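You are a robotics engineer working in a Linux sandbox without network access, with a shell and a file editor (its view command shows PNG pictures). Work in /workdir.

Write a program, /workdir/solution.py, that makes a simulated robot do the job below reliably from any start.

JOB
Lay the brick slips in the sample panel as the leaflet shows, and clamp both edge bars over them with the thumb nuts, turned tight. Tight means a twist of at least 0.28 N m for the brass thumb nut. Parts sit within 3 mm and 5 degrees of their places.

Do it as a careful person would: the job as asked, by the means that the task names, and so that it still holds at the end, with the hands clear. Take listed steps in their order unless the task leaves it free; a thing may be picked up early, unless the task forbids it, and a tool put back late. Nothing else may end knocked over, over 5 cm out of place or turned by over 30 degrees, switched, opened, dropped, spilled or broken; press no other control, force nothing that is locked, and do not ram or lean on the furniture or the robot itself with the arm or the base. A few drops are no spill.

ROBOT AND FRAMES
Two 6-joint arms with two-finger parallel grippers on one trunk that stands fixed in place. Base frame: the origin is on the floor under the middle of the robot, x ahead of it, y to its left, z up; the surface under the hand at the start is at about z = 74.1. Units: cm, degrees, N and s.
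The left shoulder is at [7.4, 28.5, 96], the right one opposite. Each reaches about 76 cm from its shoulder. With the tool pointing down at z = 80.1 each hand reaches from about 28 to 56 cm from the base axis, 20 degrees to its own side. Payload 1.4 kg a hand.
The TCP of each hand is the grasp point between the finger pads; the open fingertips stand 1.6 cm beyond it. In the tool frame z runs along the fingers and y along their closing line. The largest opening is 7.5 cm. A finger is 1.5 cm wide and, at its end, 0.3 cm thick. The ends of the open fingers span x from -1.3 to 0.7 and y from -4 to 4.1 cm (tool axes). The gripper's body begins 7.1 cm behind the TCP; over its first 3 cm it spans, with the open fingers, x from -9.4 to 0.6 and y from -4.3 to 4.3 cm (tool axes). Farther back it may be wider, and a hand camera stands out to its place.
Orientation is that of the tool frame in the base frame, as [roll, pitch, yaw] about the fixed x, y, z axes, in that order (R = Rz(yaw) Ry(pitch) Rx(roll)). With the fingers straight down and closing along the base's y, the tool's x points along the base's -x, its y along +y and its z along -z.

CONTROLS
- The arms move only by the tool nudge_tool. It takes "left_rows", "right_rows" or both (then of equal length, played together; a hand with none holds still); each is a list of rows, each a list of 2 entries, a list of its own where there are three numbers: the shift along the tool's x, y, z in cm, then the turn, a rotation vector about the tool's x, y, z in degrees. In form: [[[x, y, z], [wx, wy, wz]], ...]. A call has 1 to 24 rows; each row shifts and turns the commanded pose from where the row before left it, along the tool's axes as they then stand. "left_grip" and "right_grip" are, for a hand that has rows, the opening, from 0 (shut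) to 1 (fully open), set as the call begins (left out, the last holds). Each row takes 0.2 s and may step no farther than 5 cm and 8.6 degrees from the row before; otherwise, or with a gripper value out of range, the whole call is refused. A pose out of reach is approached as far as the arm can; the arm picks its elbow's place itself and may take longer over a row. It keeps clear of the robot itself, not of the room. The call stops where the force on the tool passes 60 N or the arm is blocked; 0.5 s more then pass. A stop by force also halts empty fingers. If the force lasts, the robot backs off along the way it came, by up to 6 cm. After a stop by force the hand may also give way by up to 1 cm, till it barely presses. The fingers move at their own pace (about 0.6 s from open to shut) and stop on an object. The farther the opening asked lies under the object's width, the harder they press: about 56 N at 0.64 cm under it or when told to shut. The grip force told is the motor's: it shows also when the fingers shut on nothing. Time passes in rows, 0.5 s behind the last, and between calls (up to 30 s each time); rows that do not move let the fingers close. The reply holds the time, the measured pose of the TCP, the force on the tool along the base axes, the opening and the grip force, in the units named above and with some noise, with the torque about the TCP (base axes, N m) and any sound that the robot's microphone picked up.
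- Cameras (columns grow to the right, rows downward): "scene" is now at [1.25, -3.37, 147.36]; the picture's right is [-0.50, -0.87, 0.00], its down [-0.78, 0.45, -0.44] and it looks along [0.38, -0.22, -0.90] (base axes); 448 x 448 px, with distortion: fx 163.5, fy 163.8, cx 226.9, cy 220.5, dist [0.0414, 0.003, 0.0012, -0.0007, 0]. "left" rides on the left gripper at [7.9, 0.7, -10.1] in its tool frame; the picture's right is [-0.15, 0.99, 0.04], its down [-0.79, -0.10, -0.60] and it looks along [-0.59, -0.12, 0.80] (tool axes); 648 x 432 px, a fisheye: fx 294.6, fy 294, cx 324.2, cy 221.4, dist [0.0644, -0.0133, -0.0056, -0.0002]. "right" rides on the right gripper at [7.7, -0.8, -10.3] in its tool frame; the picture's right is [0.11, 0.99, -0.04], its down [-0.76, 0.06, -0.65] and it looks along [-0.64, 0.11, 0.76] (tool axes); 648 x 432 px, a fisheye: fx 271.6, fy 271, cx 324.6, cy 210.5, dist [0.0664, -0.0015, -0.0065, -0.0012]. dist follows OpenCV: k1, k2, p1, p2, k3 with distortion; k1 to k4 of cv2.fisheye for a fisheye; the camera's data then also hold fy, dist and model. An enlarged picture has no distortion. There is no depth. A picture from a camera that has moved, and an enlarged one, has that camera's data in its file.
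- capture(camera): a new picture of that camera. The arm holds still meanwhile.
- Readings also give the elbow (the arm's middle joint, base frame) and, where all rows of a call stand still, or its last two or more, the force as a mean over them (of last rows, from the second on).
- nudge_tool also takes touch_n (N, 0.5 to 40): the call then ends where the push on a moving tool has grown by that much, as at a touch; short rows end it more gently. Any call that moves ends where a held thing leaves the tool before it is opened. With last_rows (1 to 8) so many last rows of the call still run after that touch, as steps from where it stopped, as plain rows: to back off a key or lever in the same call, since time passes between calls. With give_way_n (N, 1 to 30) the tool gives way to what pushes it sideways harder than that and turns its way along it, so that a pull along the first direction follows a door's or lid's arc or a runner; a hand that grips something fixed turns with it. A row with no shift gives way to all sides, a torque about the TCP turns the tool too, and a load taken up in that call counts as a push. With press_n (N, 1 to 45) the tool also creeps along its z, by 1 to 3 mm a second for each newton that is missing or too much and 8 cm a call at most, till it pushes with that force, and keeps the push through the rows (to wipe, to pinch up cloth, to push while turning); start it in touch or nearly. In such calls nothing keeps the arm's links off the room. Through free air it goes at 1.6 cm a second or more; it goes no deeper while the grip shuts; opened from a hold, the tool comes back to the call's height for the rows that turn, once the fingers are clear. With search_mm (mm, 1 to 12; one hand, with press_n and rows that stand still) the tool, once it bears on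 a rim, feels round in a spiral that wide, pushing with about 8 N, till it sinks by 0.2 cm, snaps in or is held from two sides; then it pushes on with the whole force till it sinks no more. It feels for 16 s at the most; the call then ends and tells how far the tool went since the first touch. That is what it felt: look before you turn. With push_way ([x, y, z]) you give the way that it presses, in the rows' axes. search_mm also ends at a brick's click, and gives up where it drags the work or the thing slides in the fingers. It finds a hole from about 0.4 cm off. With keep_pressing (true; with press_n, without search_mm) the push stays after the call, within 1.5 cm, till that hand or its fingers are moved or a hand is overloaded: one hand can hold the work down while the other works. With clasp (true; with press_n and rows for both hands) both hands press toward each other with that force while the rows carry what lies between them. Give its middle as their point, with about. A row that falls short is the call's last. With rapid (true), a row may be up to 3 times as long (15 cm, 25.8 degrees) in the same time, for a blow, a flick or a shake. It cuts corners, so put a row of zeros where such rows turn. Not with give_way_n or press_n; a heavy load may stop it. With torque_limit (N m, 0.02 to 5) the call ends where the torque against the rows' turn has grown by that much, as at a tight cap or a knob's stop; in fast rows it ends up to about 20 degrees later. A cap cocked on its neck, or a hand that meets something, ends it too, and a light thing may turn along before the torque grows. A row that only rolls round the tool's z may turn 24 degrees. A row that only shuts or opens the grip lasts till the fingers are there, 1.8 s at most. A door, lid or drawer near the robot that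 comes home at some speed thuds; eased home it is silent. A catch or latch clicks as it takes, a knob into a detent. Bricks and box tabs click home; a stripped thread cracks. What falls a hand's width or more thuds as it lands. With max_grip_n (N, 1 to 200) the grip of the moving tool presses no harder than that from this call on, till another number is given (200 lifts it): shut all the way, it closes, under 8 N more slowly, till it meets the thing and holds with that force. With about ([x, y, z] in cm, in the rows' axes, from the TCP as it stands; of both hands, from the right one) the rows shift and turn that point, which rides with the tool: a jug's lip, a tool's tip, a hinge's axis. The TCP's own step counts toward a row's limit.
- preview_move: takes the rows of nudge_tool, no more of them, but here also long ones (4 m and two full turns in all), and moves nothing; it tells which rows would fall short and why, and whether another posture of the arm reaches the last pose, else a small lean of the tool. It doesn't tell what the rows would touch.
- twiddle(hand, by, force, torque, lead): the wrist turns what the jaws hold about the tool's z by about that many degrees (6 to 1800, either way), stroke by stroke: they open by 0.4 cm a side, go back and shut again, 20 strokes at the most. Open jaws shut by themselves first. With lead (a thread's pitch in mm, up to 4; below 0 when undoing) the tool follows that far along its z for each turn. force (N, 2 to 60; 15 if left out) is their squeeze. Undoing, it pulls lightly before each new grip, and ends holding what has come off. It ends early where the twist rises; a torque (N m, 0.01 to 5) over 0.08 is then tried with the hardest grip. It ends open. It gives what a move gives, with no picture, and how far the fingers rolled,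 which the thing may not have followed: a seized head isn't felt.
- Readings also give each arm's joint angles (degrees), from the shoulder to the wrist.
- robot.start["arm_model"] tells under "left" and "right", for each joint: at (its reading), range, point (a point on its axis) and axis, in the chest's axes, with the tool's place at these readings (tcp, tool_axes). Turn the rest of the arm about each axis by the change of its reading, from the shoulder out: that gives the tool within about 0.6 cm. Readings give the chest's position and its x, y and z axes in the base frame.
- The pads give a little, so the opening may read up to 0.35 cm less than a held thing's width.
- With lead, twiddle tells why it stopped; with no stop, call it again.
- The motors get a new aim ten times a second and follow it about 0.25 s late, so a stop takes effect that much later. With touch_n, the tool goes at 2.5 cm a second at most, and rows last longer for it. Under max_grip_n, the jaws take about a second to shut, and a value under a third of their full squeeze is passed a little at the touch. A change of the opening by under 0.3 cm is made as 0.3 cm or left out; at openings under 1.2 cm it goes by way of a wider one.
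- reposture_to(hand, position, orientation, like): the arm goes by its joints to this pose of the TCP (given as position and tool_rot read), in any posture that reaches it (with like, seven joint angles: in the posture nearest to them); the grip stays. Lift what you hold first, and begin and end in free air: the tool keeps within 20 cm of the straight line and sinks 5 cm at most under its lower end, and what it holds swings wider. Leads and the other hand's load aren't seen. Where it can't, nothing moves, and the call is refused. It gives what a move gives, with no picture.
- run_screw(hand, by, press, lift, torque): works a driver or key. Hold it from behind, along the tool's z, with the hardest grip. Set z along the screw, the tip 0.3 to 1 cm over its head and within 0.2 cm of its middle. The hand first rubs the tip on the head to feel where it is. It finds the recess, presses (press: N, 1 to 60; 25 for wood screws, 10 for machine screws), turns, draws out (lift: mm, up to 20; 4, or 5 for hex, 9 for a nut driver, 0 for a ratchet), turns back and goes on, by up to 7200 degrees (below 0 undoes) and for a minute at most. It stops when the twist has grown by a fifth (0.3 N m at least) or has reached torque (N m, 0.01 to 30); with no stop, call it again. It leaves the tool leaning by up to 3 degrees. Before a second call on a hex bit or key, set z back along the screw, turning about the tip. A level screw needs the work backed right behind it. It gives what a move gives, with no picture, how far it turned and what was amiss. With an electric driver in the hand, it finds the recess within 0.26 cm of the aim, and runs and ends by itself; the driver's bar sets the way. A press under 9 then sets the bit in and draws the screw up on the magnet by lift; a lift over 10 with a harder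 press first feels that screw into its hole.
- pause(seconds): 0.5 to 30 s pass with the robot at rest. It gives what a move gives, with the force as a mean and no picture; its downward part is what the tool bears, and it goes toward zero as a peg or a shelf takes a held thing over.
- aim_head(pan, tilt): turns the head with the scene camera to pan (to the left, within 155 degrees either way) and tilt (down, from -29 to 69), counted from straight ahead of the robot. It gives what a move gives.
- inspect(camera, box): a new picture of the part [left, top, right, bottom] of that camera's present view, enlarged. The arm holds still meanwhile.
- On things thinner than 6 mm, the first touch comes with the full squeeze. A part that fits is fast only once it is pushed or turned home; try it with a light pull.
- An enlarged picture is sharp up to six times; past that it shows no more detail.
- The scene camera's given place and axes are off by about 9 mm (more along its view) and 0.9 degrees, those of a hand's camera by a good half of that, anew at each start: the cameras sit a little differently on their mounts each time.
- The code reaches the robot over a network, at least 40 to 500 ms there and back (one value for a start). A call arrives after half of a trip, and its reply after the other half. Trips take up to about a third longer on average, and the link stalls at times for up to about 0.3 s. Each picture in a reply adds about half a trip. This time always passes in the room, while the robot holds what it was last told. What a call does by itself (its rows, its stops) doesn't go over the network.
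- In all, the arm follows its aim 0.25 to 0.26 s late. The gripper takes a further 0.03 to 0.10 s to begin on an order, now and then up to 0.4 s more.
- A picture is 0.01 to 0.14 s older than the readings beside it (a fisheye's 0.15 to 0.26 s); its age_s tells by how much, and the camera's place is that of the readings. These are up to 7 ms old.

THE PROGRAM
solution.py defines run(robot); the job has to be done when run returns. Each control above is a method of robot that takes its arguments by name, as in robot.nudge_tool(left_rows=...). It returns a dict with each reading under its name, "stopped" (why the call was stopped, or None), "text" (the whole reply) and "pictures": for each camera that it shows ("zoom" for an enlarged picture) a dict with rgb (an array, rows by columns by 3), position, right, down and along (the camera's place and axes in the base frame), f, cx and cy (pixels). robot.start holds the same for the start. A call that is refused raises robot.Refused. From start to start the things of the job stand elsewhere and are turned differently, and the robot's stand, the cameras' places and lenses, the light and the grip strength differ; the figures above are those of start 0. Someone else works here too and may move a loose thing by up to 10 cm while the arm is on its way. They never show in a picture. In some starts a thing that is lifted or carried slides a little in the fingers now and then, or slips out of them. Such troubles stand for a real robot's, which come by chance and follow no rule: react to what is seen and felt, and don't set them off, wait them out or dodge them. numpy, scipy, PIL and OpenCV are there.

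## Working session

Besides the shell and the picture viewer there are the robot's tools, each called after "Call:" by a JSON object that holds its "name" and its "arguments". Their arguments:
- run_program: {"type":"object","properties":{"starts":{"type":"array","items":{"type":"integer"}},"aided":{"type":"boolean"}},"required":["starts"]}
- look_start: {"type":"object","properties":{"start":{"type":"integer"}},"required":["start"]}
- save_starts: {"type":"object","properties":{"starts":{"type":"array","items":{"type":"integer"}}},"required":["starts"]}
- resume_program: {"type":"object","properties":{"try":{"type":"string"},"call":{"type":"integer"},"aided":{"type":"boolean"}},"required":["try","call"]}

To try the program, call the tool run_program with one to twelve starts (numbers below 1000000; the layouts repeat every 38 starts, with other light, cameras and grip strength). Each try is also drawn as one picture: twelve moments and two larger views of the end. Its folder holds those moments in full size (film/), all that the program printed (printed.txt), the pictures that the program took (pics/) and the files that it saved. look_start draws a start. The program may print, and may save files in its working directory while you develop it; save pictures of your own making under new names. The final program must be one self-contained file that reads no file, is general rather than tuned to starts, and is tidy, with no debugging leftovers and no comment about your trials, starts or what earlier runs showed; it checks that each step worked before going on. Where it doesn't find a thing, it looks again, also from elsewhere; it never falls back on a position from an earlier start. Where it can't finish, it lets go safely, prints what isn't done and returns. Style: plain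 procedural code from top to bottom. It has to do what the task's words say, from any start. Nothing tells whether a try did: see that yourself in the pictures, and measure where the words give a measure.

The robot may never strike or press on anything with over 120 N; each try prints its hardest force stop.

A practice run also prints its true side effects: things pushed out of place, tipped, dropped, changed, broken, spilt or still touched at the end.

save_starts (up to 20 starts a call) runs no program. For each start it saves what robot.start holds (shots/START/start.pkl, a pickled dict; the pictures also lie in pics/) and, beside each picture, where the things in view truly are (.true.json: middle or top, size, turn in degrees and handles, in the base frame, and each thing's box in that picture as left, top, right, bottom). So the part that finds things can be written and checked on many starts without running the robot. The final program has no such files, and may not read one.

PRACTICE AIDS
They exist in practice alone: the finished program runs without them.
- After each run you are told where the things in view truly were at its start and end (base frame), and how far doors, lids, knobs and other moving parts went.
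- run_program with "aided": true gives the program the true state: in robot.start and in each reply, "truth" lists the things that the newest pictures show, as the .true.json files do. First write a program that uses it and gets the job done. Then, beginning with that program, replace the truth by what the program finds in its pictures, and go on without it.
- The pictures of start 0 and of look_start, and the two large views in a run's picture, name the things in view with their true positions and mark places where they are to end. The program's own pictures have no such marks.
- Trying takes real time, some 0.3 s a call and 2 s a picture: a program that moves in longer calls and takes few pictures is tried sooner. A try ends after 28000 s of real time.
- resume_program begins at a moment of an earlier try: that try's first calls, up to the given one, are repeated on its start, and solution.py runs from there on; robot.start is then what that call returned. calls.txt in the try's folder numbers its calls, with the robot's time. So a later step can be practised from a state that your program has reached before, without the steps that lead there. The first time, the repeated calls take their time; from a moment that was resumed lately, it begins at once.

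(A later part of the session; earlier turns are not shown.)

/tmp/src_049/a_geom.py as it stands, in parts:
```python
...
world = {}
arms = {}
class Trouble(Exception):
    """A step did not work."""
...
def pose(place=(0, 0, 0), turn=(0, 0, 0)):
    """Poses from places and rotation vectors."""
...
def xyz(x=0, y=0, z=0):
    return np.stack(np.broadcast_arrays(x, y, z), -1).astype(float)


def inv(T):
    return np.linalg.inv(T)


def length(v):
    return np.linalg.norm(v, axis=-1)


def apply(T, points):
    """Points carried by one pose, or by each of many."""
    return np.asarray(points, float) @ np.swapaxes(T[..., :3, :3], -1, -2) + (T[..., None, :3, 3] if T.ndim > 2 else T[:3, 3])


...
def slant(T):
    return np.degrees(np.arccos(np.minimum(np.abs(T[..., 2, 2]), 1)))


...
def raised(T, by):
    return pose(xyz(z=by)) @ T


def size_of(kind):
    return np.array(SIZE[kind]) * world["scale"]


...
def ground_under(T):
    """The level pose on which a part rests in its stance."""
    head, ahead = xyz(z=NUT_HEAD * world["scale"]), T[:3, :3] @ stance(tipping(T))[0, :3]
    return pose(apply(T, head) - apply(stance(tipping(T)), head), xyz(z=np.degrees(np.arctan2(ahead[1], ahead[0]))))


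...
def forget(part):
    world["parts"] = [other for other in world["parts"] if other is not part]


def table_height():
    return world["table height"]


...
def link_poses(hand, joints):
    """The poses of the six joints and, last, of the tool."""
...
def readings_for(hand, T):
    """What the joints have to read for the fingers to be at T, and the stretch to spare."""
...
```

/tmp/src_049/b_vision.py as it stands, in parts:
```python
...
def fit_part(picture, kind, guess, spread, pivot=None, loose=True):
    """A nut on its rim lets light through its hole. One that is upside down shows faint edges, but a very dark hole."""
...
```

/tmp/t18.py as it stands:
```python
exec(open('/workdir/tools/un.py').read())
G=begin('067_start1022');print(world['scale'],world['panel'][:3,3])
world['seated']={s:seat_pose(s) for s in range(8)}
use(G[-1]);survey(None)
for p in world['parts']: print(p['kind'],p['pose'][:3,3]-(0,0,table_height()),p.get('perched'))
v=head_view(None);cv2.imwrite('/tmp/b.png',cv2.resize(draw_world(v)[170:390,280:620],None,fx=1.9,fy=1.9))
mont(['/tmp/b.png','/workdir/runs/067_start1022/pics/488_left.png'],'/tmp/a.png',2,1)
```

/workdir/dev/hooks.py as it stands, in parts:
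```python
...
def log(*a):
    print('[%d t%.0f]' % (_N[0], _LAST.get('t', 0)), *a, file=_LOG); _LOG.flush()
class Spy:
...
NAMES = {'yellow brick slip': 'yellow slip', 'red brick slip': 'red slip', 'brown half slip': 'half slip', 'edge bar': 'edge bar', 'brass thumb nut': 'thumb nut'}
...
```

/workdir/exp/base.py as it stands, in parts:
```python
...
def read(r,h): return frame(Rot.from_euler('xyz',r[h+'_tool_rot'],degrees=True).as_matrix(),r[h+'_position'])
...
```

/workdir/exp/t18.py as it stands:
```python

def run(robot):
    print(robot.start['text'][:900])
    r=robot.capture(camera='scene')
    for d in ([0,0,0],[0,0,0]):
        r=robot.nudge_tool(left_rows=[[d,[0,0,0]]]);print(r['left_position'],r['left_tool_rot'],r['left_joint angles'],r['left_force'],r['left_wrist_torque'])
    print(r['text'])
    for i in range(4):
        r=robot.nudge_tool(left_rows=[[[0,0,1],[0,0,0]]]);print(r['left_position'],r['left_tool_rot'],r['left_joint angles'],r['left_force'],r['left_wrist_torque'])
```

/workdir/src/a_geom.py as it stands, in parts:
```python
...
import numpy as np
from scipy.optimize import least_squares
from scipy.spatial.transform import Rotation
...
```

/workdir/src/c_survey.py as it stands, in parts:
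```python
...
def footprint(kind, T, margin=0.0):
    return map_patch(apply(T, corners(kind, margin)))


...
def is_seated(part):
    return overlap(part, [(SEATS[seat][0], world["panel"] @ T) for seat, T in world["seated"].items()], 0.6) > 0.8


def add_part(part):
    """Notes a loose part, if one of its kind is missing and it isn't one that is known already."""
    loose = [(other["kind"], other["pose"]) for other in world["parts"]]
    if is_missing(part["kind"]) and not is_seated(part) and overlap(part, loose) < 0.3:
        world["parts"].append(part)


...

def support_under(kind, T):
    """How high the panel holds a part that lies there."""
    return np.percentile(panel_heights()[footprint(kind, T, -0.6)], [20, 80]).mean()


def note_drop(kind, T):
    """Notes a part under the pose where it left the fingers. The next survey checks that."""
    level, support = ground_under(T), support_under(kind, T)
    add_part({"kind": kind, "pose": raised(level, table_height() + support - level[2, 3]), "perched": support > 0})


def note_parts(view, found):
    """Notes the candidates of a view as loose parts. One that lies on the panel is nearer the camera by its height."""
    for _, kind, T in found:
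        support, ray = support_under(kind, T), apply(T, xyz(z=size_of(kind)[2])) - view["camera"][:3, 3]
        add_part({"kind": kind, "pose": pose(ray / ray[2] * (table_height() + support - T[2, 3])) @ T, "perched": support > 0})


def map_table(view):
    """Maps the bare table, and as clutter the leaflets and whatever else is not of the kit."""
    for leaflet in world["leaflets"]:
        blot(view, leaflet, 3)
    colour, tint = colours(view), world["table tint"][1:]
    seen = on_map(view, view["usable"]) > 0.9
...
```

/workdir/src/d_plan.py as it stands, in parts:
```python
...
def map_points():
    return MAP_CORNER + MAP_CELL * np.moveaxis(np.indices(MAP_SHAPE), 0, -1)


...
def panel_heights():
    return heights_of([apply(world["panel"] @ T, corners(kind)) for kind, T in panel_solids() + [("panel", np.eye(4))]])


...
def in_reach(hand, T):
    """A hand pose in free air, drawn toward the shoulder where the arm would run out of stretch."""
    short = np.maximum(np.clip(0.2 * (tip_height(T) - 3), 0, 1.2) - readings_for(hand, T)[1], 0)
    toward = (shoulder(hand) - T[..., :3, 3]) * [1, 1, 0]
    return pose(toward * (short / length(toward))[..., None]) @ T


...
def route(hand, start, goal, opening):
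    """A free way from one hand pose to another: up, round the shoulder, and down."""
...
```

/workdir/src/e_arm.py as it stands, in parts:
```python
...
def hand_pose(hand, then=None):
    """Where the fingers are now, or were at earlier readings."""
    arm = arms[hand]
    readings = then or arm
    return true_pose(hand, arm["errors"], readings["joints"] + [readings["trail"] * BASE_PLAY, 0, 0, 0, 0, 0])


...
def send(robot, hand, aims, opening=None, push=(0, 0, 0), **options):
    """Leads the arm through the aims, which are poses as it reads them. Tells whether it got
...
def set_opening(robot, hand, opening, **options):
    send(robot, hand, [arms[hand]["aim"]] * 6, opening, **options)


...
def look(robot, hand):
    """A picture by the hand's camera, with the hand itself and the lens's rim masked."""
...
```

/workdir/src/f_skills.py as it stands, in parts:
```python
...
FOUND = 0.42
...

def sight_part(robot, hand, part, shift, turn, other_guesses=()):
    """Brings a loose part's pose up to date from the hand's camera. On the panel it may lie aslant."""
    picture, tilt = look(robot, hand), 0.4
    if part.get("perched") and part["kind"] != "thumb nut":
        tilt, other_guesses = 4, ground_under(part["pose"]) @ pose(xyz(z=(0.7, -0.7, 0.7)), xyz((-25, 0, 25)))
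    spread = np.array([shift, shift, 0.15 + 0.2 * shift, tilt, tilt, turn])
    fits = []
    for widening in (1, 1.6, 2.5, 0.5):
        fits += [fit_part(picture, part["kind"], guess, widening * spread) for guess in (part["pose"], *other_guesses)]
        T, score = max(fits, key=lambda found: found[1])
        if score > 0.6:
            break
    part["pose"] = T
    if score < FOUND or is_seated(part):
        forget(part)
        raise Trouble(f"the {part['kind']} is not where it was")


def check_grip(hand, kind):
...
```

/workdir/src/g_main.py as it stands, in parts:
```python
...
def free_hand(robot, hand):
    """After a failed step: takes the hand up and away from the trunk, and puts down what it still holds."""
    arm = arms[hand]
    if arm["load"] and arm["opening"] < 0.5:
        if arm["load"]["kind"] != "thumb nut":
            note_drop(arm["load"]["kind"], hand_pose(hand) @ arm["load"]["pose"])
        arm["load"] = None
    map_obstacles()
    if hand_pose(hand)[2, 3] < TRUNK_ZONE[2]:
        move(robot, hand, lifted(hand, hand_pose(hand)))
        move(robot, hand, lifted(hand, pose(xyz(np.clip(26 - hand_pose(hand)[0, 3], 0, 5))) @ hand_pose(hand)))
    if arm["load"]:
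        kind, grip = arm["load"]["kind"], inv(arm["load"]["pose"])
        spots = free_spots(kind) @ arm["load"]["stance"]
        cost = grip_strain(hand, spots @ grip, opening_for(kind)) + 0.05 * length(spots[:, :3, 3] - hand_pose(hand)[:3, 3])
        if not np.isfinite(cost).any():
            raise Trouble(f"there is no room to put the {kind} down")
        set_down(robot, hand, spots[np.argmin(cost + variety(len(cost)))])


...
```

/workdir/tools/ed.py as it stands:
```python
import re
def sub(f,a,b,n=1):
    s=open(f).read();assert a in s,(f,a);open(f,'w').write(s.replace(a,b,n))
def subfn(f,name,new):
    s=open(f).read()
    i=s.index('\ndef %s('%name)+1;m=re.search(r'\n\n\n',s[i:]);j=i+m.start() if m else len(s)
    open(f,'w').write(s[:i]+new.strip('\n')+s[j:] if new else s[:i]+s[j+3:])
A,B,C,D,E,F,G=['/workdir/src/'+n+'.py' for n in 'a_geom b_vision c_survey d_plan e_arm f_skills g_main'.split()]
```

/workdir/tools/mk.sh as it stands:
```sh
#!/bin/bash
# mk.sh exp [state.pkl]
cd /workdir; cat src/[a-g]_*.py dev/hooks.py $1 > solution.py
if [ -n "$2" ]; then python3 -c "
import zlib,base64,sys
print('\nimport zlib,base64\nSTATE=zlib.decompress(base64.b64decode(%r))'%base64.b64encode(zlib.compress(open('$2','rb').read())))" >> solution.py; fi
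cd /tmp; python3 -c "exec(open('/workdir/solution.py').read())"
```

View /tmp/a.png

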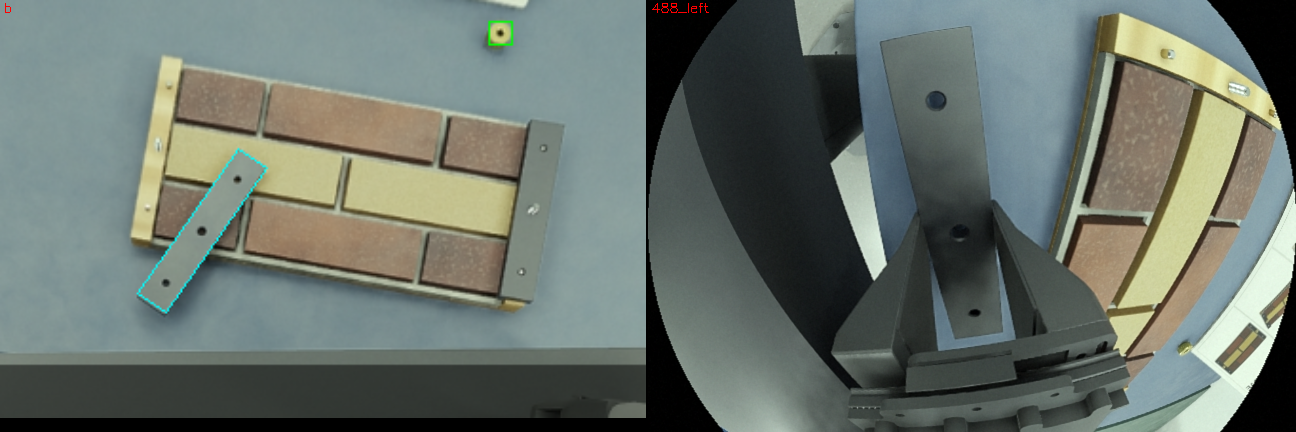

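```bash
cd /workdir; cat > /tmp/e5.py <<'E'
exec(open('/workdir/tools/ed.py').read())
sub(A,'import least_squares','import least_squares, linprog')
subfn(C,'support_under','''
def at_rest(kind, level, balance=(0, 0)):
    """How a part lies under a level pose: on the plane over the panel that is lowest where the part balances."""
    cells, steepest = footprint(kind, level, -0.4), 0 if kind == "thumb nut" else 0.7
    places = apply(inv(level), xyz(*map_points()[cells].T)) * [1, 1, 0] + [0, 0, 1]
    along, across, height = linprog((*balance, 1), -places, -panel_heights()[cells], bounds=[(-steepest, steepest)] * 2 + [(0, 9)]).x
    return raised(level, table_height() + height - level[2, 3]) @ pose(turn=np.degrees(np.arctan([across, -along, 0])))


def is_perched(part):
    return part["pose"][2, 3] > table_height() + 0.5
''')
subfn(C,'note_drop','')
subfn(C,'note_parts','''
def note_parts(view, found):
    """Notes the candidates of a view as loose parts. One that lies on the panel is nearer the camera by its height."""
    for _, kind, T in found:
        top = xyz(z=size_of(kind)[2])
        ray, level = apply(T, top) - view["camera"][:3, 3], T
        for _ in range(2):
            rest = at_rest(kind, level)
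            off = apply(rest, top) - apply(T, top)
            level, rest = pose(ray * off[2] / ray[2] - off) @ [level, rest]
        add_part({"kind": kind, "pose": rest})
''')
sub(G,'''            note_drop(arm["load"]["kind"], hand_pose(hand) @ arm["load"]["pose"])
''','''            add_part({"kind": kind, "pose": at_rest(kind, ground_under(hand_pose(hand) @ arm["load"]["pose"]))})
''')
sub(G,'''        if arm["load"]["kind"] != "thumb nut":
''','''        kind = arm["load"]["kind"]
        if kind != "thumb nut":
''')
sub(G,'''    """After a failed step: takes the hand up and away from the trunk, and puts down what it still holds."""
''','''    """After a failed step: takes the hand up and away from the trunk, and puts down what it still
    holds. A part that has left the fingers is noted under them, for the next survey to check."""
''')
subfn(F,'sight_part','''
def sight_part(robot, hand, part, shift, turn, other_guesses=()):
    """Brings a loose part's pose up to date from the hand's camera. On the panel it may lie aslant."""
    kind, picture, tilt = part["kind"], look(robot, hand), 0.4
    if is_perched(part) and kind != "thumb nut":
        tilt, other_guesses = 4, [at_rest(kind, ground_under(part["pose"]), balance) for balance in ((2, 0), (-2, 0), (0, 1.2), (0, -1.2))]
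    spread = np.array([shift, shift, 0.15 + 0.2 * shift, tilt, tilt, turn])
    fits = []
    for widening in (1, 1.6, 2.5, 0.5):
        fits += [fit_part(picture, kind, guess, widening * spread) for guess in (part["pose"], *other_guesses)]
        T, score = max(fits, key=lambda found: found[1])
        if score > 0.6:
            break
    part["pose"] = T
    if score < FOUND or is_seated(part):
        forget(part)
        raise Trouble(f"the {kind} is not where it was")
''')
E
python3 /tmp/e5.py; grep -n "perched" src/*.py | cut -c1-140; python3 /tmp/t18.py
cat > exp/dr.py <<'E'

_co = carry_over; _DONE = set(); _RNG = [None]; _K = [0]
def true_loose(kind):
    P = [x for x in _LAST.get('truth') or [] if x['name'] == 'sample panel'] or [_LAST['pan']]; _LAST['pan'] = P[0]
    out = []
    for x in _LAST.get('truth') or []:
        if NAMES.get(x['name']) == kind:
            out.append((np.array(x['centre']) - P[0]['centre'][:2].__add__([P[0]['foot_top_z'][0]]), x['yaw'], x['tilt']))
    return out
def carry_over(robot, hand, target):
    load = arms[hand]['load']; kind = load['kind']; n = len(world['seated']); rng = _RNG[0]
    if kind == 'thumb nut' or n in _DONE: return _co(robot, hand, target)
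    _DONE.add(n)
    goal = world["panel"] @ raised(target, 3.8) @ inv(load["pose"])
    way = route(hand, hand_pose(hand), in_reach(hand, goal), arms[hand]['opening'])
    w = np.array([(world['heights'][footprint(kind, T @ load['pose'])] > 0).mean() for T in way])
    w = np.minimum(w, 0.3) + 0.02
    i = rng.choice(len(way), p=w / w.sum())
    arm = arms[hand]; arm['aim'] = arm['read']
    send(robot, hand, link_poses(hand, readings_for(hand, way[:i + 1])[0])[-1])
    set_opening(robot, hand, size_of(kind)[1] + 0.6); set_opening(robot, hand, 0)
    log('DROPPED', kind, (hand_pose(hand) @ load['pose'])[:3, 3] - world['panel'][:3, 3])
    raise Trouble('dropped')
_sp2 = sight_part
def sight_part(robot, h, part, *a):
    if part['kind'] == 'thumb nut' or not world['failures']: return _sp2(robot, h, part, *a)
    guess = part['pose']; n0 = len(_FITS)
    def show(T): return '%s yaw %.0f tilt %.0f' % (apply(T, xyz(z=size_of(part['kind'])[2] / 2)) - world['panel'][:3, 3], np.degrees(np.arctan2(T[1, 0], T[0, 0])), slant(T))
    try: _sp2(robot, h, part, *a)
    finally:
        t = sorted(true_loose(part['kind']), key=lambda t: length(t[0] + world['panel'][:3, 3] - guess[:3, 3]))[:1]
        log('SIGHT #%d-%d' % (n0, len(_FITS) - 1), 'guess', show(guess), '| got', show(part['pose']), '| true', *(t[0] if t else ()))
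_sv2 = survey
def survey(robot):
    if world['failures']: pickle.dump((_N[0], {k: v for k, v in world.items() if k not in ('heights', 'heights with margin')}), gzip.open('surveys.pkl.gz', 'ab'))
    _sv2(robot)
class Enough(BaseException): pass
_so2 = seat_one
def seat_one(robot, kind):
    if kind == 'thumb nut': raise Enough
    _so2(robot, kind)
_run = run
def run(robot):
    _RNG[0] = np.random.default_rng(int(robot.start['pictures']['scene']['f'] * 10))
    with suppress(Enough): _run(Spy(robot))
def print(*a, _p=print, **k):
    if 'file' in k or 'dropped' not in str(a): _p(*a, **k)
E
tools/mk.sh exp/dr.py
```

```text
src/c_survey.py:244:def is_perched(part):
src/f_skills.py:22:    if is_perched(part) and kind != "thumb nut":
src/f_skills.py:160:    perched = best > 1
src/f_skills.py:161:    return panel, inv(panel) @ fits[best if perched else 0][0], perched
src/f_skills.py:173:        panel, T, perched = sight_seated(robot, hand, kind, panel, target, doubt)
src/f_skills.py:174:        if not perched:
0.922566371681416 [ 36.59 -16.04  75.42]
edge bar [30.99 -1.31  2.4 ] None
thumb nut [ 52.54 -32.76   0.  ] None
thumb nut [50.7  29.99  0.  ] None
```

```bash
cd /workdir && ls && cat exp/dr.py && cat tools/mk.sh tools/fin.sh && wc -l src/*
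```

```text
dev
ends
exp
layouts.txt
pics
runs
shots
solution.py
src
start0
tools

_co = carry_over; _DONE = set(); _RNG = [None]; _K = [0]
def true_loose(kind):
    P = [x for x in _LAST.get('truth') or [] if x['name'] == 'sample panel'] or [_LAST['pan']]; _LAST['pan'] = P[0]
    out = []
    for x in _LAST.get('truth') or []:
        if NAMES.get(x['name']) == kind:
            out.append((np.array(x['centre']) - P[0]['centre'][:2].__add__([P[0]['foot_top_z'][0]]), x['yaw'], x['tilt']))
    return out
def carry_over(robot, hand, target):
    load = arms[hand]['load']; kind = load['kind']; n = len(world['seated']); rng = _RNG[0]
    if kind == 'thumb nut' or n in _DONE: return _co(robot, hand, target)
    _DONE.add(n)
    goal = world["panel"] @ raised(target, 3.8) @ inv(load["pose"])
    way = route(hand, hand_pose(hand), in_reach(hand, goal), arms[hand]['opening'])
    w = np.array([(world['heights'][footprint(kind, T @ load['pose'])] > 0).mean() for T in way])
    w = np.minimum(w, 0.3) + 0.02
    i = rng.choice(len(way), p=w / w.sum())
    arm = arms[hand]; arm['aim'] = arm['read']
    send(robot, hand, link_poses(hand, readings_for(hand, way[:i + 1])[0])[-1])
    set_opening(robot, hand, size_of(kind)[1] + 0.6); set_opening(robot, hand, 0)
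    log('DROPPED', kind, (hand_pose(hand) @ load['pose'])[:3, 3] - world['panel'][:3, 3])
    raise Trouble('dropped')
_sp2 = sight_part
def sight_part(robot, h, part, *a):
    if part['kind'] == 'thumb nut' or not world['failures']: return _sp2(robot, h, part, *a)
    guess = part['pose']; n0 = len(_FITS)
    def show(T): return '%s yaw %.0f tilt %.0f' % (apply(T, xyz(z=size_of(part['kind'])[2] / 2)) - world['panel'][:3, 3], np.degrees(np.arctan2(T[1, 0], T[0, 0])), slant(T))
    try: _sp2(robot, h, part, *a)
    finally:
        t = sorted(true_loose(part['kind']), key=lambda t: length(t[0] + world['panel'][:3, 3] - guess[:3, 3]))[:1]
        log('SIGHT #%d-%d' % (n0, len(_FITS) - 1), 'guess', show(guess), '| got', show(part['pose']), '| true', *(t[0] if t else ()))
_sv2 = survey
def survey(robot):
    if world['failures']: pickle.dump((_N[0], {k: v for k, v in world.items() if k not in ('heights', 'heights with margin')}), gzip.open('surveys.pkl.gz', 'ab'))
    _sv2(robot)
class Enough(BaseException): pass
_so2 = seat_one
def seat_one(robot, kind):
    if kind == 'thumb nut': raise Enough
    _so2(robot, kind)
_run = run
def run(robot):
    _RNG[0] = np.random.default_rng(int(robot.start['pictures']['scene']['f'] * 10))
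    with suppress(Enough): _run(Spy(robot))
def print(*a, _p=print, **k):
    if 'file' in k or 'dropped' not in str(a): _p(*a, **k)
#!/bin/bash
# mk.sh exp [state.pkl]
cd /workdir; cat src/[a-g]_*.py dev/hooks.py $1 > solution.py
if [ -n "$2" ]; then python3 -c "
import zlib,base64,sys
print('\nimport zlib,base64\nSTATE=zlib.decompress(base64.b64decode(%r))'%base64.b64encode(zlib.compress(open('$2','rb').read())))" >> solution.py; fi
cd /tmp; python3 -c "exec(open('/workdir/solution.py').read())"
#!/bin/bash
cd /workdir; python3 - <<'P'
import glob,ast,re
s=''.join(open(f).read() for f in sorted(glob.glob('src/[a-g]_*.py'))).rstrip()+'\n'
open('solution.py','w').write(s)
t=ast.parse(s)
loads=[n.id for n in ast.walk(t) if isinstance(n,ast.Name) and isinstance(n.ctx,ast.Load)]
for n in t.body:
    names=[n.name] if isinstance(n,(ast.FunctionDef,ast.ClassDef)) else [x.id for tg in getattr(n,'targets',[]) for x in ast.walk(tg) if isinstance(x,ast.Name)]
    for a in names:
        if a not in loads and a!='run': print('unused',a)
for f in ast.walk(t):
    if isinstance(f,ast.FunctionDef):
        l={n.id for n in ast.walk(f) if isinstance(n,ast.Name) and isinstance(n.ctx,ast.Load)}
        st={n.id for n in ast.walk(f) if isinstance(n,ast.Name) and isinstance(n.ctx,ast.Store)}|{a.arg for a in f.args.args}
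        u=[a for a in st-l if not a.startswith('_')]
        if u: print(f.name,'unused locals',u)
print(len(s.split('\n')),'lines; longest',max(map(len,s.split('\n'))), '; triple blanks',s.count('\n\n\n\n'))
print([l for l in s.split('\n') if re.search(r'truth|open\(|pickle|imwrite|start \d|trial|debug',l)])
P
  230 src/a_geom.py
  285 src/b_vision.py
  308 src/c_survey.py
  336 src/d_plan.py
  173 src/e_arm.py
  381 src/f_skills.py
  231 src/g_main.py
 1944 total
```

```bash
cd /workdir && cat src/a_geom.py src/b_vision.py
```

```text
"""Lays the brick slips in the sample panel and clamps the edge bars with the thumb nuts.

The head camera finds the panel and the parts. Each arm is then calibrated on the panel with its
own camera, which also guides every grip and every placing and checks the result.
Units are cm and degrees; a pose is a 4 x 4 matrix. A part's own frame lies in the middle of its
underside, with x along its length.
"""
from contextlib import suppress

import cv2
import numpy as np
from scipy.optimize import least_squares, linprog
from scipy.spatial.transform import Rotation

# The kit at scale 1. Its true scale is measured.
SIZE = {"yellow slip": (19.4, 5.7, 1.5), "red slip": (19.4, 5.7, 1.5), "half slip": (9.2, 5.7, 1.5),
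        "edge bar": (20.0, 3.8, 1.0), "thumb nut": (2.6, 2.6, 1.5),
        "panel": (45.2, 20.8, 1.86), "rail": (2.32, 20.8, 2.6)}
RAIL_X, STUD_X, POCKET_RIM, POCKET_PLAY = 21.46, 21.2, 1.6, 0.14
# A nut's knurled head stands on a collar: the collar's radius and height, and the height of the head's middle.
COLLAR_RADIUS, COLLAR_HEIGHT, NUT_HEAD = 0.78, 0.5, 1.0
# The leaflet's steps in their order: part, place on the panel, turn.
SEATS = ([("yellow slip", (x, 0, 1.1), 0) for x in (-10.2, 10.2)]
         + [("red slip", (0, y, 1.1), 0) for y in (-6.7, 6.7)]
         + [("half slip", (x, y, 1.1), 0) for x in (-15.3, 15.3) for y in (-6.7, 6.7)]
         + [("edge bar", (x, 0, 2.6), 90) for x in (-STUD_X, STUD_X)]
         + [("thumb nut", (x, 0, 3.6), 0) for x in (-STUD_X, STUD_X)])
KINDS = list(dict.fromkeys(kind for kind, _, _ in SEATS))

# The robot.
ROUGH_TABLE_HEIGHT = 74.1  # only a first guess: the head camera measures it
SIDE = {"left": 1, "right": -1}
JOINT_RANGE = np.array([[-148, 173], [-37, 118], [2, 175], [-88, 88], [2, 178], [-118, 118]])
WRIST_TO_TCP = np.array([4.4, 0, 16.63])
FINGERTIP = np.array([0, 0, 1.6])
FULL_OPENING = 7.5
BASE_PLAY = 0.14
PAD_GIVE = 0.04
JOINT_DRAG = np.array([0.18, 0.52, 0.1, 0.23, 0.21, 0.33])
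JOINT_GIVE = np.degrees(1 / np.array([80, 80, 80, 10, 10, 10]))  # degrees for each N m
DOWN = np.diag([-1.0, 1.0, -1.0, 1.0])

# What is known of the room and of each arm; run() fills both.
world = {}
arms = {}


class Trouble(Exception):
    """A step did not work."""


# ---------------------------------------------------------------- geometry

def pose(place=(0, 0, 0), turn=(0, 0, 0)):
    """Poses from places and rotation vectors."""
    place, turn = np.broadcast_arrays(np.asarray(place, float), np.asarray(turn, float))
    T = np.zeros(place.shape[:-1] + (4, 4))
    T[..., :3, :3] = Rotation.from_rotvec(np.radians(turn.reshape(-1, 3))).as_matrix().reshape(place.shape + (3,))
    T[..., :3, 3] = place
    T[..., 3, 3] = 1
    return T


def xyz(x=0, y=0, z=0):
    return np.stack(np.broadcast_arrays(x, y, z), -1).astype(float)


def inv(T):
    return np.linalg.inv(T)


def length(v):
    return np.linalg.norm(v, axis=-1)


def apply(T, points):
    """Points carried by one pose, or by each of many."""
    return np.asarray(points, float) @ np.swapaxes(T[..., :3, :3], -1, -2) + (T[..., None, :3, 3] if T.ndim > 2 else T[:3, 3])


def turn_of(T):
    return Rotation.from_matrix(T[..., :3, :3].reshape(-1, 3, 3)).as_rotvec(degrees=True).reshape(T.shape[:-2] + (3,))


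def slant(T):
    return np.degrees(np.arccos(np.minimum(np.abs(T[..., 2, 2]), 1)))


def gap(A, B):
    """The shift and the turn that lead from A to B, along the outer axes."""
    return np.concatenate([B[..., :3, 3] - A[..., :3, 3], turn_of(B @ inv(A))], -1)


def is_within(miss, across, height, turn):
    return length(miss[:2]) < across and abs(miss[2]) < height and length(miss[3:]) < turn


def stepped(T, step):
    """T after a shift and a turn as gap() gives them."""
    return pose(T[..., :3, 3] + step[..., :3], step[..., 3:]) @ pose(-T[..., :3, 3]) @ T


def raised(T, by):
    return pose(xyz(z=by)) @ T


def size_of(kind):
    return np.array(SIZE[kind]) * world["scale"]


def corners(kind, margin=0.0):
    """The corners of a part's box: four below, then four on top."""
    x, y, z = size_of(kind) * [0.5, 0.5, 1] + [margin, margin, 0]
    return np.array([(a * x, b * y, c * z) for c in (0, 1) for a, b in ((-1, -1), (1, -1), (1, 1), (-1, 1))])


def stance(tip):
    """A nut that rests tipped over by this angle, with the middle of its head over the origin."""
    radius, _, height = np.multiply(SIZE["thumb nut"], (0.5, 0.5, 1))
    profile = np.array([(COLLAR_RADIUS, 0, 0), (radius, 0, COLLAR_HEIGHT), (radius, 0, height)]) * world["scale"]
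    T = pose(turn=(0, tip, 0)) @ pose((0, 0, -NUT_HEAD * world["scale"]))
    return raised(T, -apply(T, profile)[:, 2].min())


def tipping(T):
    """How far a part is tipped over, to the nearest quarter turn."""
    return 90 * round(np.degrees(np.arccos(np.clip(T[2, 2], -1, 1))) / 90)


def ground_under(T):
    """The level pose on which a part rests in its stance."""
    head, ahead = xyz(z=NUT_HEAD * world["scale"]), T[:3, :3] @ stance(tipping(T))[0, :3]
    return pose(apply(T, head) - apply(stance(tipping(T)), head), xyz(z=np.degrees(np.arctan2(ahead[1], ahead[0]))))


def seat_pose(seat):
    """A seat in the panel's frame."""
    _, place, turn = SEATS[seat]
    return pose(np.array(place) * world["scale"], (0, 0, turn))


def open_seats(kind):
    return [seat for seat in range(len(SEATS)) if SEATS[seat][0] == kind and seat not in world["seated"]]


def loose_parts(kind):
    return [part for part in world["parts"] if part["kind"] == kind]


def is_missing(kind):
    return len(loose_parts(kind)) < len(open_seats(kind))


def forget(part):
    world["parts"] = [other for other in world["parts"] if other is not part]


def table_height():
    return world["table height"]


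# ---------------------------------------------------------------- the arm's kinematics

def shoulder(hand):
    return np.array([6.0, 30.0 * SIDE[hand], 96.0])


def link_poses(hand, joints):
    """The poses of the six joints and, last, of the tool."""
    side = SIDE[hand]
    links = ((shoulder(hand), (0, 0, -side)), ((2, 0, 0), (0, 1, 0)), ((0, 0, 26.4), (0, 1, 0)),
             ((-6, 0, 24.5), (0, 1, 0)), ((0, 0, 7.4), (-side, 0, 0)), ((0, 0, 0), (0, 0, -side)))
    angles = joints - [0, 0, 0, 0, 90, 0]
    chain = [np.eye(4)]
    for i, (offset, axis) in enumerate(links):
        chain.append(chain[-1] @ pose(offset, angles[..., i, None] * axis))
    return chain[1:] + [chain[-1] @ pose(WRIST_TO_TCP)]


def joints_for(hand, T):
    """Joint angles for tool poses, and how much stretch the arm has to spare there."""
    side, R = SIDE[hand], T[..., :3, :3]
    wrist = T[..., :3, 3] - R @ WRIST_TO_TCP - shoulder(hand)
    swing = np.arctan2(wrist[..., 1], wrist[..., 0])
    cos, sin = np.cos(swing), np.sin(swing)
    across = R[..., 1, :] * cos[..., None] - R[..., 0, :] * sin[..., None]
    pitch = np.arctan2(R[..., 0, 2] * cos + R[..., 1, 2] * sin, R[..., 2, 2]) % (2 * np.pi)
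    out, up = length(wrist[..., :2]) - 2 - 7.4 * np.sin(pitch), wrist[..., 2] - 7.4 * np.cos(pitch)
    span, upper, fore = np.hypot(out, up), 26.4, np.hypot(24.5, 6)
    bend = np.arccos(np.clip((span ** 2 - upper ** 2 - fore ** 2) / (2 * upper * fore), -1, 1))
    lean = np.arctan2(out, up) - np.arctan2(fore * np.sin(bend), upper + fore * np.cos(bend))
    elbow = bend + np.arctan2(6, 24.5)
    angles = [-side * swing, lean, elbow, pitch - lean - elbow,
              np.pi / 2 + side * np.arcsin(np.clip(across[..., 2], -1, 1)),
              -side * np.arctan2(across[..., 0], across[..., 1])]
    return np.degrees(np.stack(angles, -1)), upper + fore - span


# An arm's errors: six joint zeros, the sag of three joints, the place and tilt of its foot, and
# the place and tilt of its hand. This is how large each may be.
ERROR_SPREAD = np.array([2, 1.3, 1.3, 2.5, 2.5, 2.5, 0.6, 0.6, 1, 2, 2, 2, 0.6, 0.8, 0.4, 0.3, 0.4, 0.6, 0.6])


def joint_errors(errors, joints):
    upper, fore, wrist = np.moveaxis(np.radians(np.cumsum(joints[..., 1:4], -1)), -1, 0)
    levers = np.stack([26.4 * np.sin(upper), 24.5 * np.sin(fore) - 6 * np.cos(fore), 12 * np.sin(wrist)], -1)
    total = errors[:6] + np.zeros_like(joints)
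    total[..., 1:4] += errors[6:9] * np.cumsum(levers[..., ::-1], -1)[..., ::-1] / 30
    return total


def end_errors(hand, errors):
    foot = pose(shoulder(hand) + errors[9:12], xyz(*errors[12:14])) @ pose(-shoulder(hand))
    return foot, pose(errors[14:17], xyz(*errors[17:19]))


def true_pose(hand, errors, joints):
    """Where the fingers are when the joints read so."""
    foot, tool = end_errors(hand, errors)
    return foot @ link_poses(hand, joints + joint_errors(errors, joints))[-1] @ tool


def readings_for(hand, T):
    """What the joints have to read for the fingers to be at T, and the stretch to spare."""
    errors = arms[hand]["errors"]
    foot, tool = end_errors(hand, errors)
    joints, spare = joints_for(hand, inv(foot) @ T @ inv(tool))
    return joints - joint_errors(errors, joints - joint_errors(errors, joints)), spare


# ---------------------------------------------------------------- pictures

# How the picture is expected to change across an edge, outward, in the channels of channels().
ANY, DARKER, SHADED, LIGHTER, COLDER = (0, 0, 0), (-1, 0, 0), (-1, 0.5, 0), (1, 0, 0), (0, -1, -0.5)


def channels(rgb):
    """Log brightness, red against blue, and red against green."""
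    log = np.log(cv2.GaussianBlur(rgb.astype(np.float32), (0, 0), 0.7) + 30)
    return np.dstack([log @ np.float32([0.3, 0.55, 0.15]), log[..., 0] - log[..., 2], 1.5 * (log[..., 0] - log[..., 1])])


def prepared(picture):
    """A picture with its camera's stated pose, its channels and a mask of the usable pixels."""
    camera = pose(picture["position"])
    camera[:3, :3] = Rotation.from_matrix(np.transpose([picture["right"], picture["down"], picture["along"]])).as_matrix()
    return dict(picture, camera=camera, channels=channels(picture["rgb"]), usable=np.ones(picture["rgb"].shape[:2], np.uint8))


def project(picture, points):
    """The pixels at which points of the room are seen."""
    x, y, z = np.moveaxis(apply(inv(picture["camera"]), points), -1, 0)
    if picture.get("model") == "fisheye":
        radius = np.hypot(x, y) + 1e-9
        angle = np.minimum(np.arctan2(radius, z), 1.45)
        gain = angle * np.polyval([*picture["dist"][3::-1], 1], angle ** 2) / radius
    else:
        gain = 1 / np.maximum(z, 1e-3)
    return np.stack([picture["cx"] + picture["f"] * gain * x, picture["cy"] + picture.get("fy", picture["f"]) * gain * y], -1)


def sample(image, pixels):
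    """An image's values at a two-dimensional array of pixels; zero outside."""
    return cv2.remap(image, pixels.astype(np.float32), None, cv2.INTER_LINEAR)


def blot(picture, points, margin):
    """Takes what a convex body hides out of the usable pixels."""
    hull = cv2.convexHull(np.int32(np.round(np.clip(project(picture, points), -3000, 3000))))
    cv2.fillConvexPoly(picture["usable"], hull, 0)
    cv2.polylines(picture["usable"], [hull], True, 0, 2 * margin + 1)


# ---------------------------------------------------------------- edge models
# A model is an array with a row for each edge point: its place, the edge's direction, the outward
# direction, the change expected across it, and the group (0 or 1) that it is scored in.

def line(start, end, outward, change, group, spacing=0.6):
    start, end = np.array(start, float), np.array(end, float)
    count = max(1, round(length(end - start) / spacing))
    share = (np.arange(count)[:, None] + 0.5) / count
    rest = np.r_[(end - start) / length(end - start), outward, change, group]
    return np.c_[start + share * (end - start), np.tile(rest, (count, 1))]


def circle(middle, radius, outward, change, group, count):
    angle = np.arange(count) * 2 * np.pi / count
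    spoke = xyz(np.cos(angle), np.sin(angle))
    return np.c_[middle + radius * spoke, xyz(-np.sin(angle), np.cos(angle)), outward * spoke,
                 np.tile(np.r_[change, group], (count, 1))]


def box_edges(kind, eye, outline=ANY, with_foot=False):
    """The top edges of a box. A side that faces the eye shows in shade, and may show its foot."""
    box, rows = corners(kind), []
    for i in range(4):
        start, end, spacing = box[4 + i], box[4 + (i + 1) % 4], 0.35 if i % 2 else 0.6
        outward = np.cross(end - start, (0, 0, 1)) / length(end - start)
        facing = (eye - start) @ outward / abs(eye[2] - start[2])
        rows.append(line(start, end, outward, SHADED if facing > 0.07 else outline, i % 2, spacing))
        if with_foot and facing > 0.18:
            along, rounding = (end - start) / length(end - start), 0.035 * (xyz(z=1) - outward)
            rows += [line(box[i] + rounding, box[(i + 1) % 4] + rounding, outward, ANY, i % 2, 2 * spacing),
                     line(box[i], start, -along, ANY, 1 - i % 2, 0.15 / min(facing, 0.7)),
                     line(box[(i + 1) % 4], end, along, ANY, 1 - i % 2, 0.15 / min(facing, 0.7))]
    return np.vstack(rows)


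def nut_edges(eye, hole=DARKER):
    """A nut from any side: the outline of its knurled head, and its hole and collar as far as they show."""
    radius, _, height = size_of("thumb nut") * [0.5, 0.5, 1]
    collar, neck = COLLAR_RADIUS * world["scale"], COLLAR_HEIGHT * world["scale"]
    toward, slope = xyz(*eye[:2]) / length(eye[:2]), eye[2] / length(eye)

    def arc(z, size, near, group, count):
        ring = circle((0, 0, z), size, 1, ANY, group, count)
        return ring[(ring[:, 6:9] @ toward > 0) == near]

    def flanks(low, high, size, group):
        outs = [way * np.cross(toward, (0, 0, 1)) for way in (-1, 1)]
        return [line(size * out + (0, 0, low), size * out + (0, 0, high), out, ANY, group, 0.3) for out in outs]

    rows = [arc(height, 0.93 * radius, eye[2] < height, 0, 28), arc(neck, 0.95 * radius, eye[2] > neck, 0, 20),
            *flanks(neck, 0.9 * height, 0.97 * radius, 0)]
    if abs(slope) > 0.2:
        rows.append(circle((0, 0, height * (slope > 0)), 0.3 * radius, -1, hole, slope > 0, 14))
    if slope < 0.2:
        rows += [arc(0, collar, True, 1, 20), *flanks(0, neck, collar, 1)]
    if slope < 0:
        rows.append(arc(neck, collar, True, 1, 20))
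    return np.vstack(rows)


def part_edges(kind, eye, loose):
    if kind == "thumb nut":
        return nut_edges(eye)
    rows, scale = [box_edges(kind, eye, ANY, loose)], world["scale"]
    if kind == "edge bar":
        rows += [circle(xyz(x, 0, 0.95) * scale, radius * scale, -1, ANY, 1, 10)
                 for x, radius in ((-7, 0.39), (0, 0.49), (7, 0.39))]
    return np.vstack(rows)


def carried(edges, T):
    turned = [edges[:, i:i + 3] @ T[:3, :3].T for i in (3, 6)]
    return np.c_[apply(T, edges[:, :3]), turned[0], turned[1], edges[:, 9:]]


def in_sight(points, eye, low, high):
    """Which points a box between two corners does not hide from the eye."""
    low, high = (np.array([low, high])[:, None] - eye) / (points - eye + 1e-9)
    enter, leave = np.minimum(low, high).max(1), np.maximum(low, high).min(1)
    return (enter > leave) | (enter > 1) | (leave < 0)


def unhidden(edges, eye, solids):
    """The edge points that none of the solids, given as (kind, pose), hides from the eye."""
    for kind, T in solids:
        box = corners(kind, 0.12)
        edges = edges[in_sight(apply(inv(T), edges[:, :3]), apply(inv(T), eye), box[0], box[6] + (0, 0, 0.1))]
    return edges


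def panel_solids():
    """The rails and the parts that are in place, in the panel's frame."""
    rails = [("rail", pose((way * RAIL_X * world["scale"], 0, 0))) for way in (-1, 1)]
    return rails + [(SEATS[seat][0], T) for seat, T in world["seated"].items()]


def panel_edges(eye):
    """The edges of the panel as far as it is built."""
    scale, rows = world["scale"], []
    for seat, (kind, place, _) in enumerate(SEATS[:8]):
        rim = corners(kind, POCKET_PLAY * scale)[:4] + xyz(*place[:2], POCKET_RIM) * scale
        for i in range(4):
            start, end = rim[i], rim[(i + 1) % 4]
            inward = np.cross((0, 0, 1), end - start) / length(end - start)
            if seat not in world["seated"] and (eye - start) @ inward > -0.8 * (eye[2] - start[2]):
                rows.append(line(start, end, inward, DARKER, i % 2, 0.7 if i % 2 else 1.2))
    border = box_edges("panel", eye)
    rows.append(border[border[:, 12] == 0][::2])
    solids = panel_solids()
    rows = [unhidden(np.vstack(rows), eye, solids)]
    for i, (kind, T) in enumerate(solids):
        if kind != "thumb nut":
            edges = carried(box_edges(kind, apply(inv(T), eye), COLDER if kind == "rail" else ANY), T)
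            edges[:, 12] = np.abs(edges[:, 4]) > 0.7
            rows.append(unhidden(edges[::2] if kind == "rail" else edges, eye, solids[:i] + solids[i + 1:]))
    return np.vstack(rows)


def finger_edges(_eye):
    """The outline of the open fingers, in the tool's frame."""
    outer = [(0.7, 3.95, 0.98), (0.7, 4.11, 0.04), (0.7, 4.3, -1), (0.7, 4.6, -2.05), (0.7, 5.03, -3.09), (0.7, 5.48, -4.14)]
    inner = [(-0.88, 3.75, 0.8), (-1.9, 3.75, -0.4), (-2.51, 3.75, -1.4), (-3.08, 3.75, -2.4), (-3.82, 3.75, -3.4)]
    tip = [(0.33, 4.0, 1.62), (0.33, 4.08, 1.62)]
    rows = []
    for mirror in ((1, -1, 1), (1, 1, 1)):
        for points, outward, spacing in ((outer, (0, 1, 0), 0.3), (inner, (0, -1, 0), 0.4), (tip, (0, 0, 1), 0.02)):
            points = np.multiply(points, mirror)
            rows += [line(a, b, np.multiply(outward, mirror), LIGHTER, mirror[1] > 0, spacing) for a, b in zip(points, points[1:])]
    return np.vstack(rows)


# ---------------------------------------------------------------- fitting a model to a picture

def edge_pixels(picture, T, edges, pivot):
    """Each edge point's pixel, its outward normal there, and how far along that normal it goes
    for each cm and degree that the model moves about the pivot."""
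    pixels = project(picture, apply(T, edges[:, :3]))
    rate = np.stack([(project(picture, apply(T, edges[:, :3] + 1e-3 * axis)) - pixels) / 1e-3 for axis in np.eye(3)], -1)
    along = np.einsum("nij,nj->ni", rate, edges[:, 3:6])
    normal = along[:, ::-1] * [1, -1] / (length(along)[:, None] + 1e-9)
    normal *= np.sign(np.einsum("ni,nij,nj->n", normal, rate, edges[:, 6:9]))[:, None]
    shift = np.einsum("ni,nij->nj", normal, rate)
    return pixels, normal, np.c_[shift, np.radians(np.cross(edges[:, :3] - pivot, shift))]


def edges_near(picture, pixels, normal, change, reach, tint):
    """Offsets and strengths of the strongest image edges along each normal, and where the
    search line is in view."""
    steps = np.arange(-reach - 2, reach + 3)
    track = pixels[:, None] + steps[:, None] * normal[:, None]
    beside = normal[:, None, ::-1] * [1.5, -1.5]
    profile = sum(sample(picture["channels"], track + i * beside) for i in (-1, 0, 1))
    slope = (profile[:, 2:] - profile[:, :-2]) / 6
    agreement = (slope * change[:, None]).sum(2)
    size = np.where(change[:, :1] != 0, np.maximum(agreement, 0), length(slope) * np.where(agreement >= 0, 1, 0.2))
    usable = (sample(picture["usable"], track - beside) & sample(picture["usable"], track + beside)) > 0
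    usable = usable[:, :-4] & usable[:, 4:]
    before, here, after = size[:, :-2], size[:, 1:-1], size[:, 2:]
    peak = (here > before) & (here >= after) & usable
    strength = peak * here ** 2 / (here ** 2 + 0.012 ** 2) * (0.6 + 0.4 * here / (here + 0.05))
    if tint is not None:
        strength *= 0.1 + 0.9 / (1 + (length(profile[:, :-4, 1:] / 3 - tint) / 0.2) ** 6)
    offset = np.where(peak, steps[2:-2] + 0.5 * (before - after) / np.minimum(before - 2 * here + after, -1e-9), 1e3)
    best = np.argsort(-strength, 1)[:, :6]
    return np.take_along_axis(offset, best, 1), np.take_along_axis(strength, best, 1), usable


def search_step(rate, offset, strength, so_far, width):
    """A narrowing random search for the move that lays the most model points on image edges."""
    random = np.random.default_rng(0)
    moves, step, spread = np.zeros((1, 6)), 1.2 * width, length(rate)
    grid = np.arange(-64, 65, dtype=np.float32)
    while step * np.median(spread) > 1:
        moves = np.r_[moves, moves[random.integers(len(moves), size=1000)] + step * random.normal(size=(1000, 6))]
        slack = np.maximum(0.6 * step * spread, 2.4)[:, None, None]
        worth = (strength[:, None] * np.maximum(0, 1 - np.abs(grid[:, None] - offset[:, None]) / slack)).max(2)
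        cell = np.clip(moves @ rate.T + 64.5, 0, 128).astype(int) + len(grid) * np.arange(len(rate))
        score = worth.ravel()[cell].mean(1) - 0.002 * ((moves + so_far) ** 2).sum(1)
        moves, step = moves[np.argsort(-score)[:30]], 0.55 * step
    return moves[0]


def fit(picture, guess, model, spread, pivot=(0, 0, 0), tint=None):
    """Lays an edge model on a picture. model(eye) gives its edges, and spread how far the guess
    may be off along and about its own axes; tint is the colour to be found inside the edges. Gives
    the pose and a score from 0 to 1: the share of the edges in view that were found, in the worse
    of the two groups."""
    pivot, spread = np.array(pivot, float), np.array(spread, float)
    move, T, eye = np.zeros(6), guess, picture["camera"][:3, 3]
    for width, slacks in ((1, (4, 3)), (0.3, (3, 2, 1.5)), (0.08, (2, 1.5)), (0, (1.5, 1, 1)), (0, (1, 1))):
        edges = model(apply(inv(T), eye))
        edges = edges[in_sight(apply(T, edges[:, :3]), eye, *TRUNK_PLATE)]
        if len(edges) < 8:
            return guess, 0.0
        pixels, normal, rate = edge_pixels(picture, T, edges, pivot)
        rate = rate * spread
        reach = int(4 + width * min(56, 3 * np.percentile(length(rate), 90)))
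        offset, strength, usable = edges_near(picture, pixels, normal, edges[:, 9:12], reach, tint)
        keep = usable.any(1)
        if keep.sum() < 8:
            return guess, 0.0
        rate, offset, strength = rate[keep], offset[keep], strength[keep]
        step, rows = search_step(rate, offset, strength, move, width), np.arange(len(rate))
        for slack in slacks:
            miss = offset - (rate @ step)[:, None]
            nearest = (strength * np.exp(-0.5 * (miss / (slack + 0.5)) ** 2)).argmax(1)
            miss = miss[rows, nearest]
            weight = strength[rows, nearest] * np.exp(-0.5 * (miss / slack) ** 2)
            step = step + np.linalg.solve(rate.T @ (rate * weight[:, None]) + np.eye(6), rate.T @ (weight * miss) - move - step)
        move = move + step
        T = guess @ pose(pivot + (move * spread)[:3], (move * spread)[3:]) @ pose(-pivot)
    in_view, group = usable[keep, reach], edges[keep, 12]
    return T, min(weight[in_view & (group == i)].sum() / max((in_view & (group == i)).sum(), 6) for i in (0, 1))


def top_pixels(picture, kind, T):
    face = corners(kind)[6] * xyz(*np.meshgrid(np.linspace(-0.9, 0.9, 15), np.linspace(-0.8, 0.8, 7)), 1)
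    return project(picture, apply(T, face))


def top_colour(picture, kind, T):
    """The median of the channels over a part's top."""
    pixels = top_pixels(picture, kind, T)
    seen = sample(picture["channels"], pixels)[sample(picture["usable"], pixels) > 0]
    return np.median(seen, 0) if len(seen) else np.zeros(3)


def fit_part(picture, kind, guess, spread, pivot=None, loose=True):
    """A nut on its rim lets light through its hole. One that is upside down shows faint edges, but a very dark hole."""
    pivot = xyz(z=size_of(kind)[2]) if pivot is None else pivot
    if kind != "thumb nut":
        return fit(picture, guess, lambda eye: part_edges(kind, eye, loose), spread, pivot, top_colour(picture, kind, guess)[1:])
    if tipping(guess) == 0:
        return fit(picture, guess, nut_edges, (*spread[:3], 0.5, 0.5, 0), pivot)
    if tipping(guess) == 90:
        return fit(picture, guess, lambda eye: nut_edges(eye, ANY), (0.15, *spread[:2], 6, 0.5, 0), pivot)
    T, score = fit(picture, guess, nut_edges, (*spread[:2], 0.06, 0.5, 0.5, 0), pivot)
    rings = np.array([circle((0, 0, 0), radius, 1, ANY, 0, 12)[:, :3] for radius in (0.15, 0.56)])
    hole, collar = sample(picture["channels"], project(picture, apply(T, rings)))[..., 0].mean(1)
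    return T, score + np.clip(collar - hole - 0.3, -0.3, 0.15)
```

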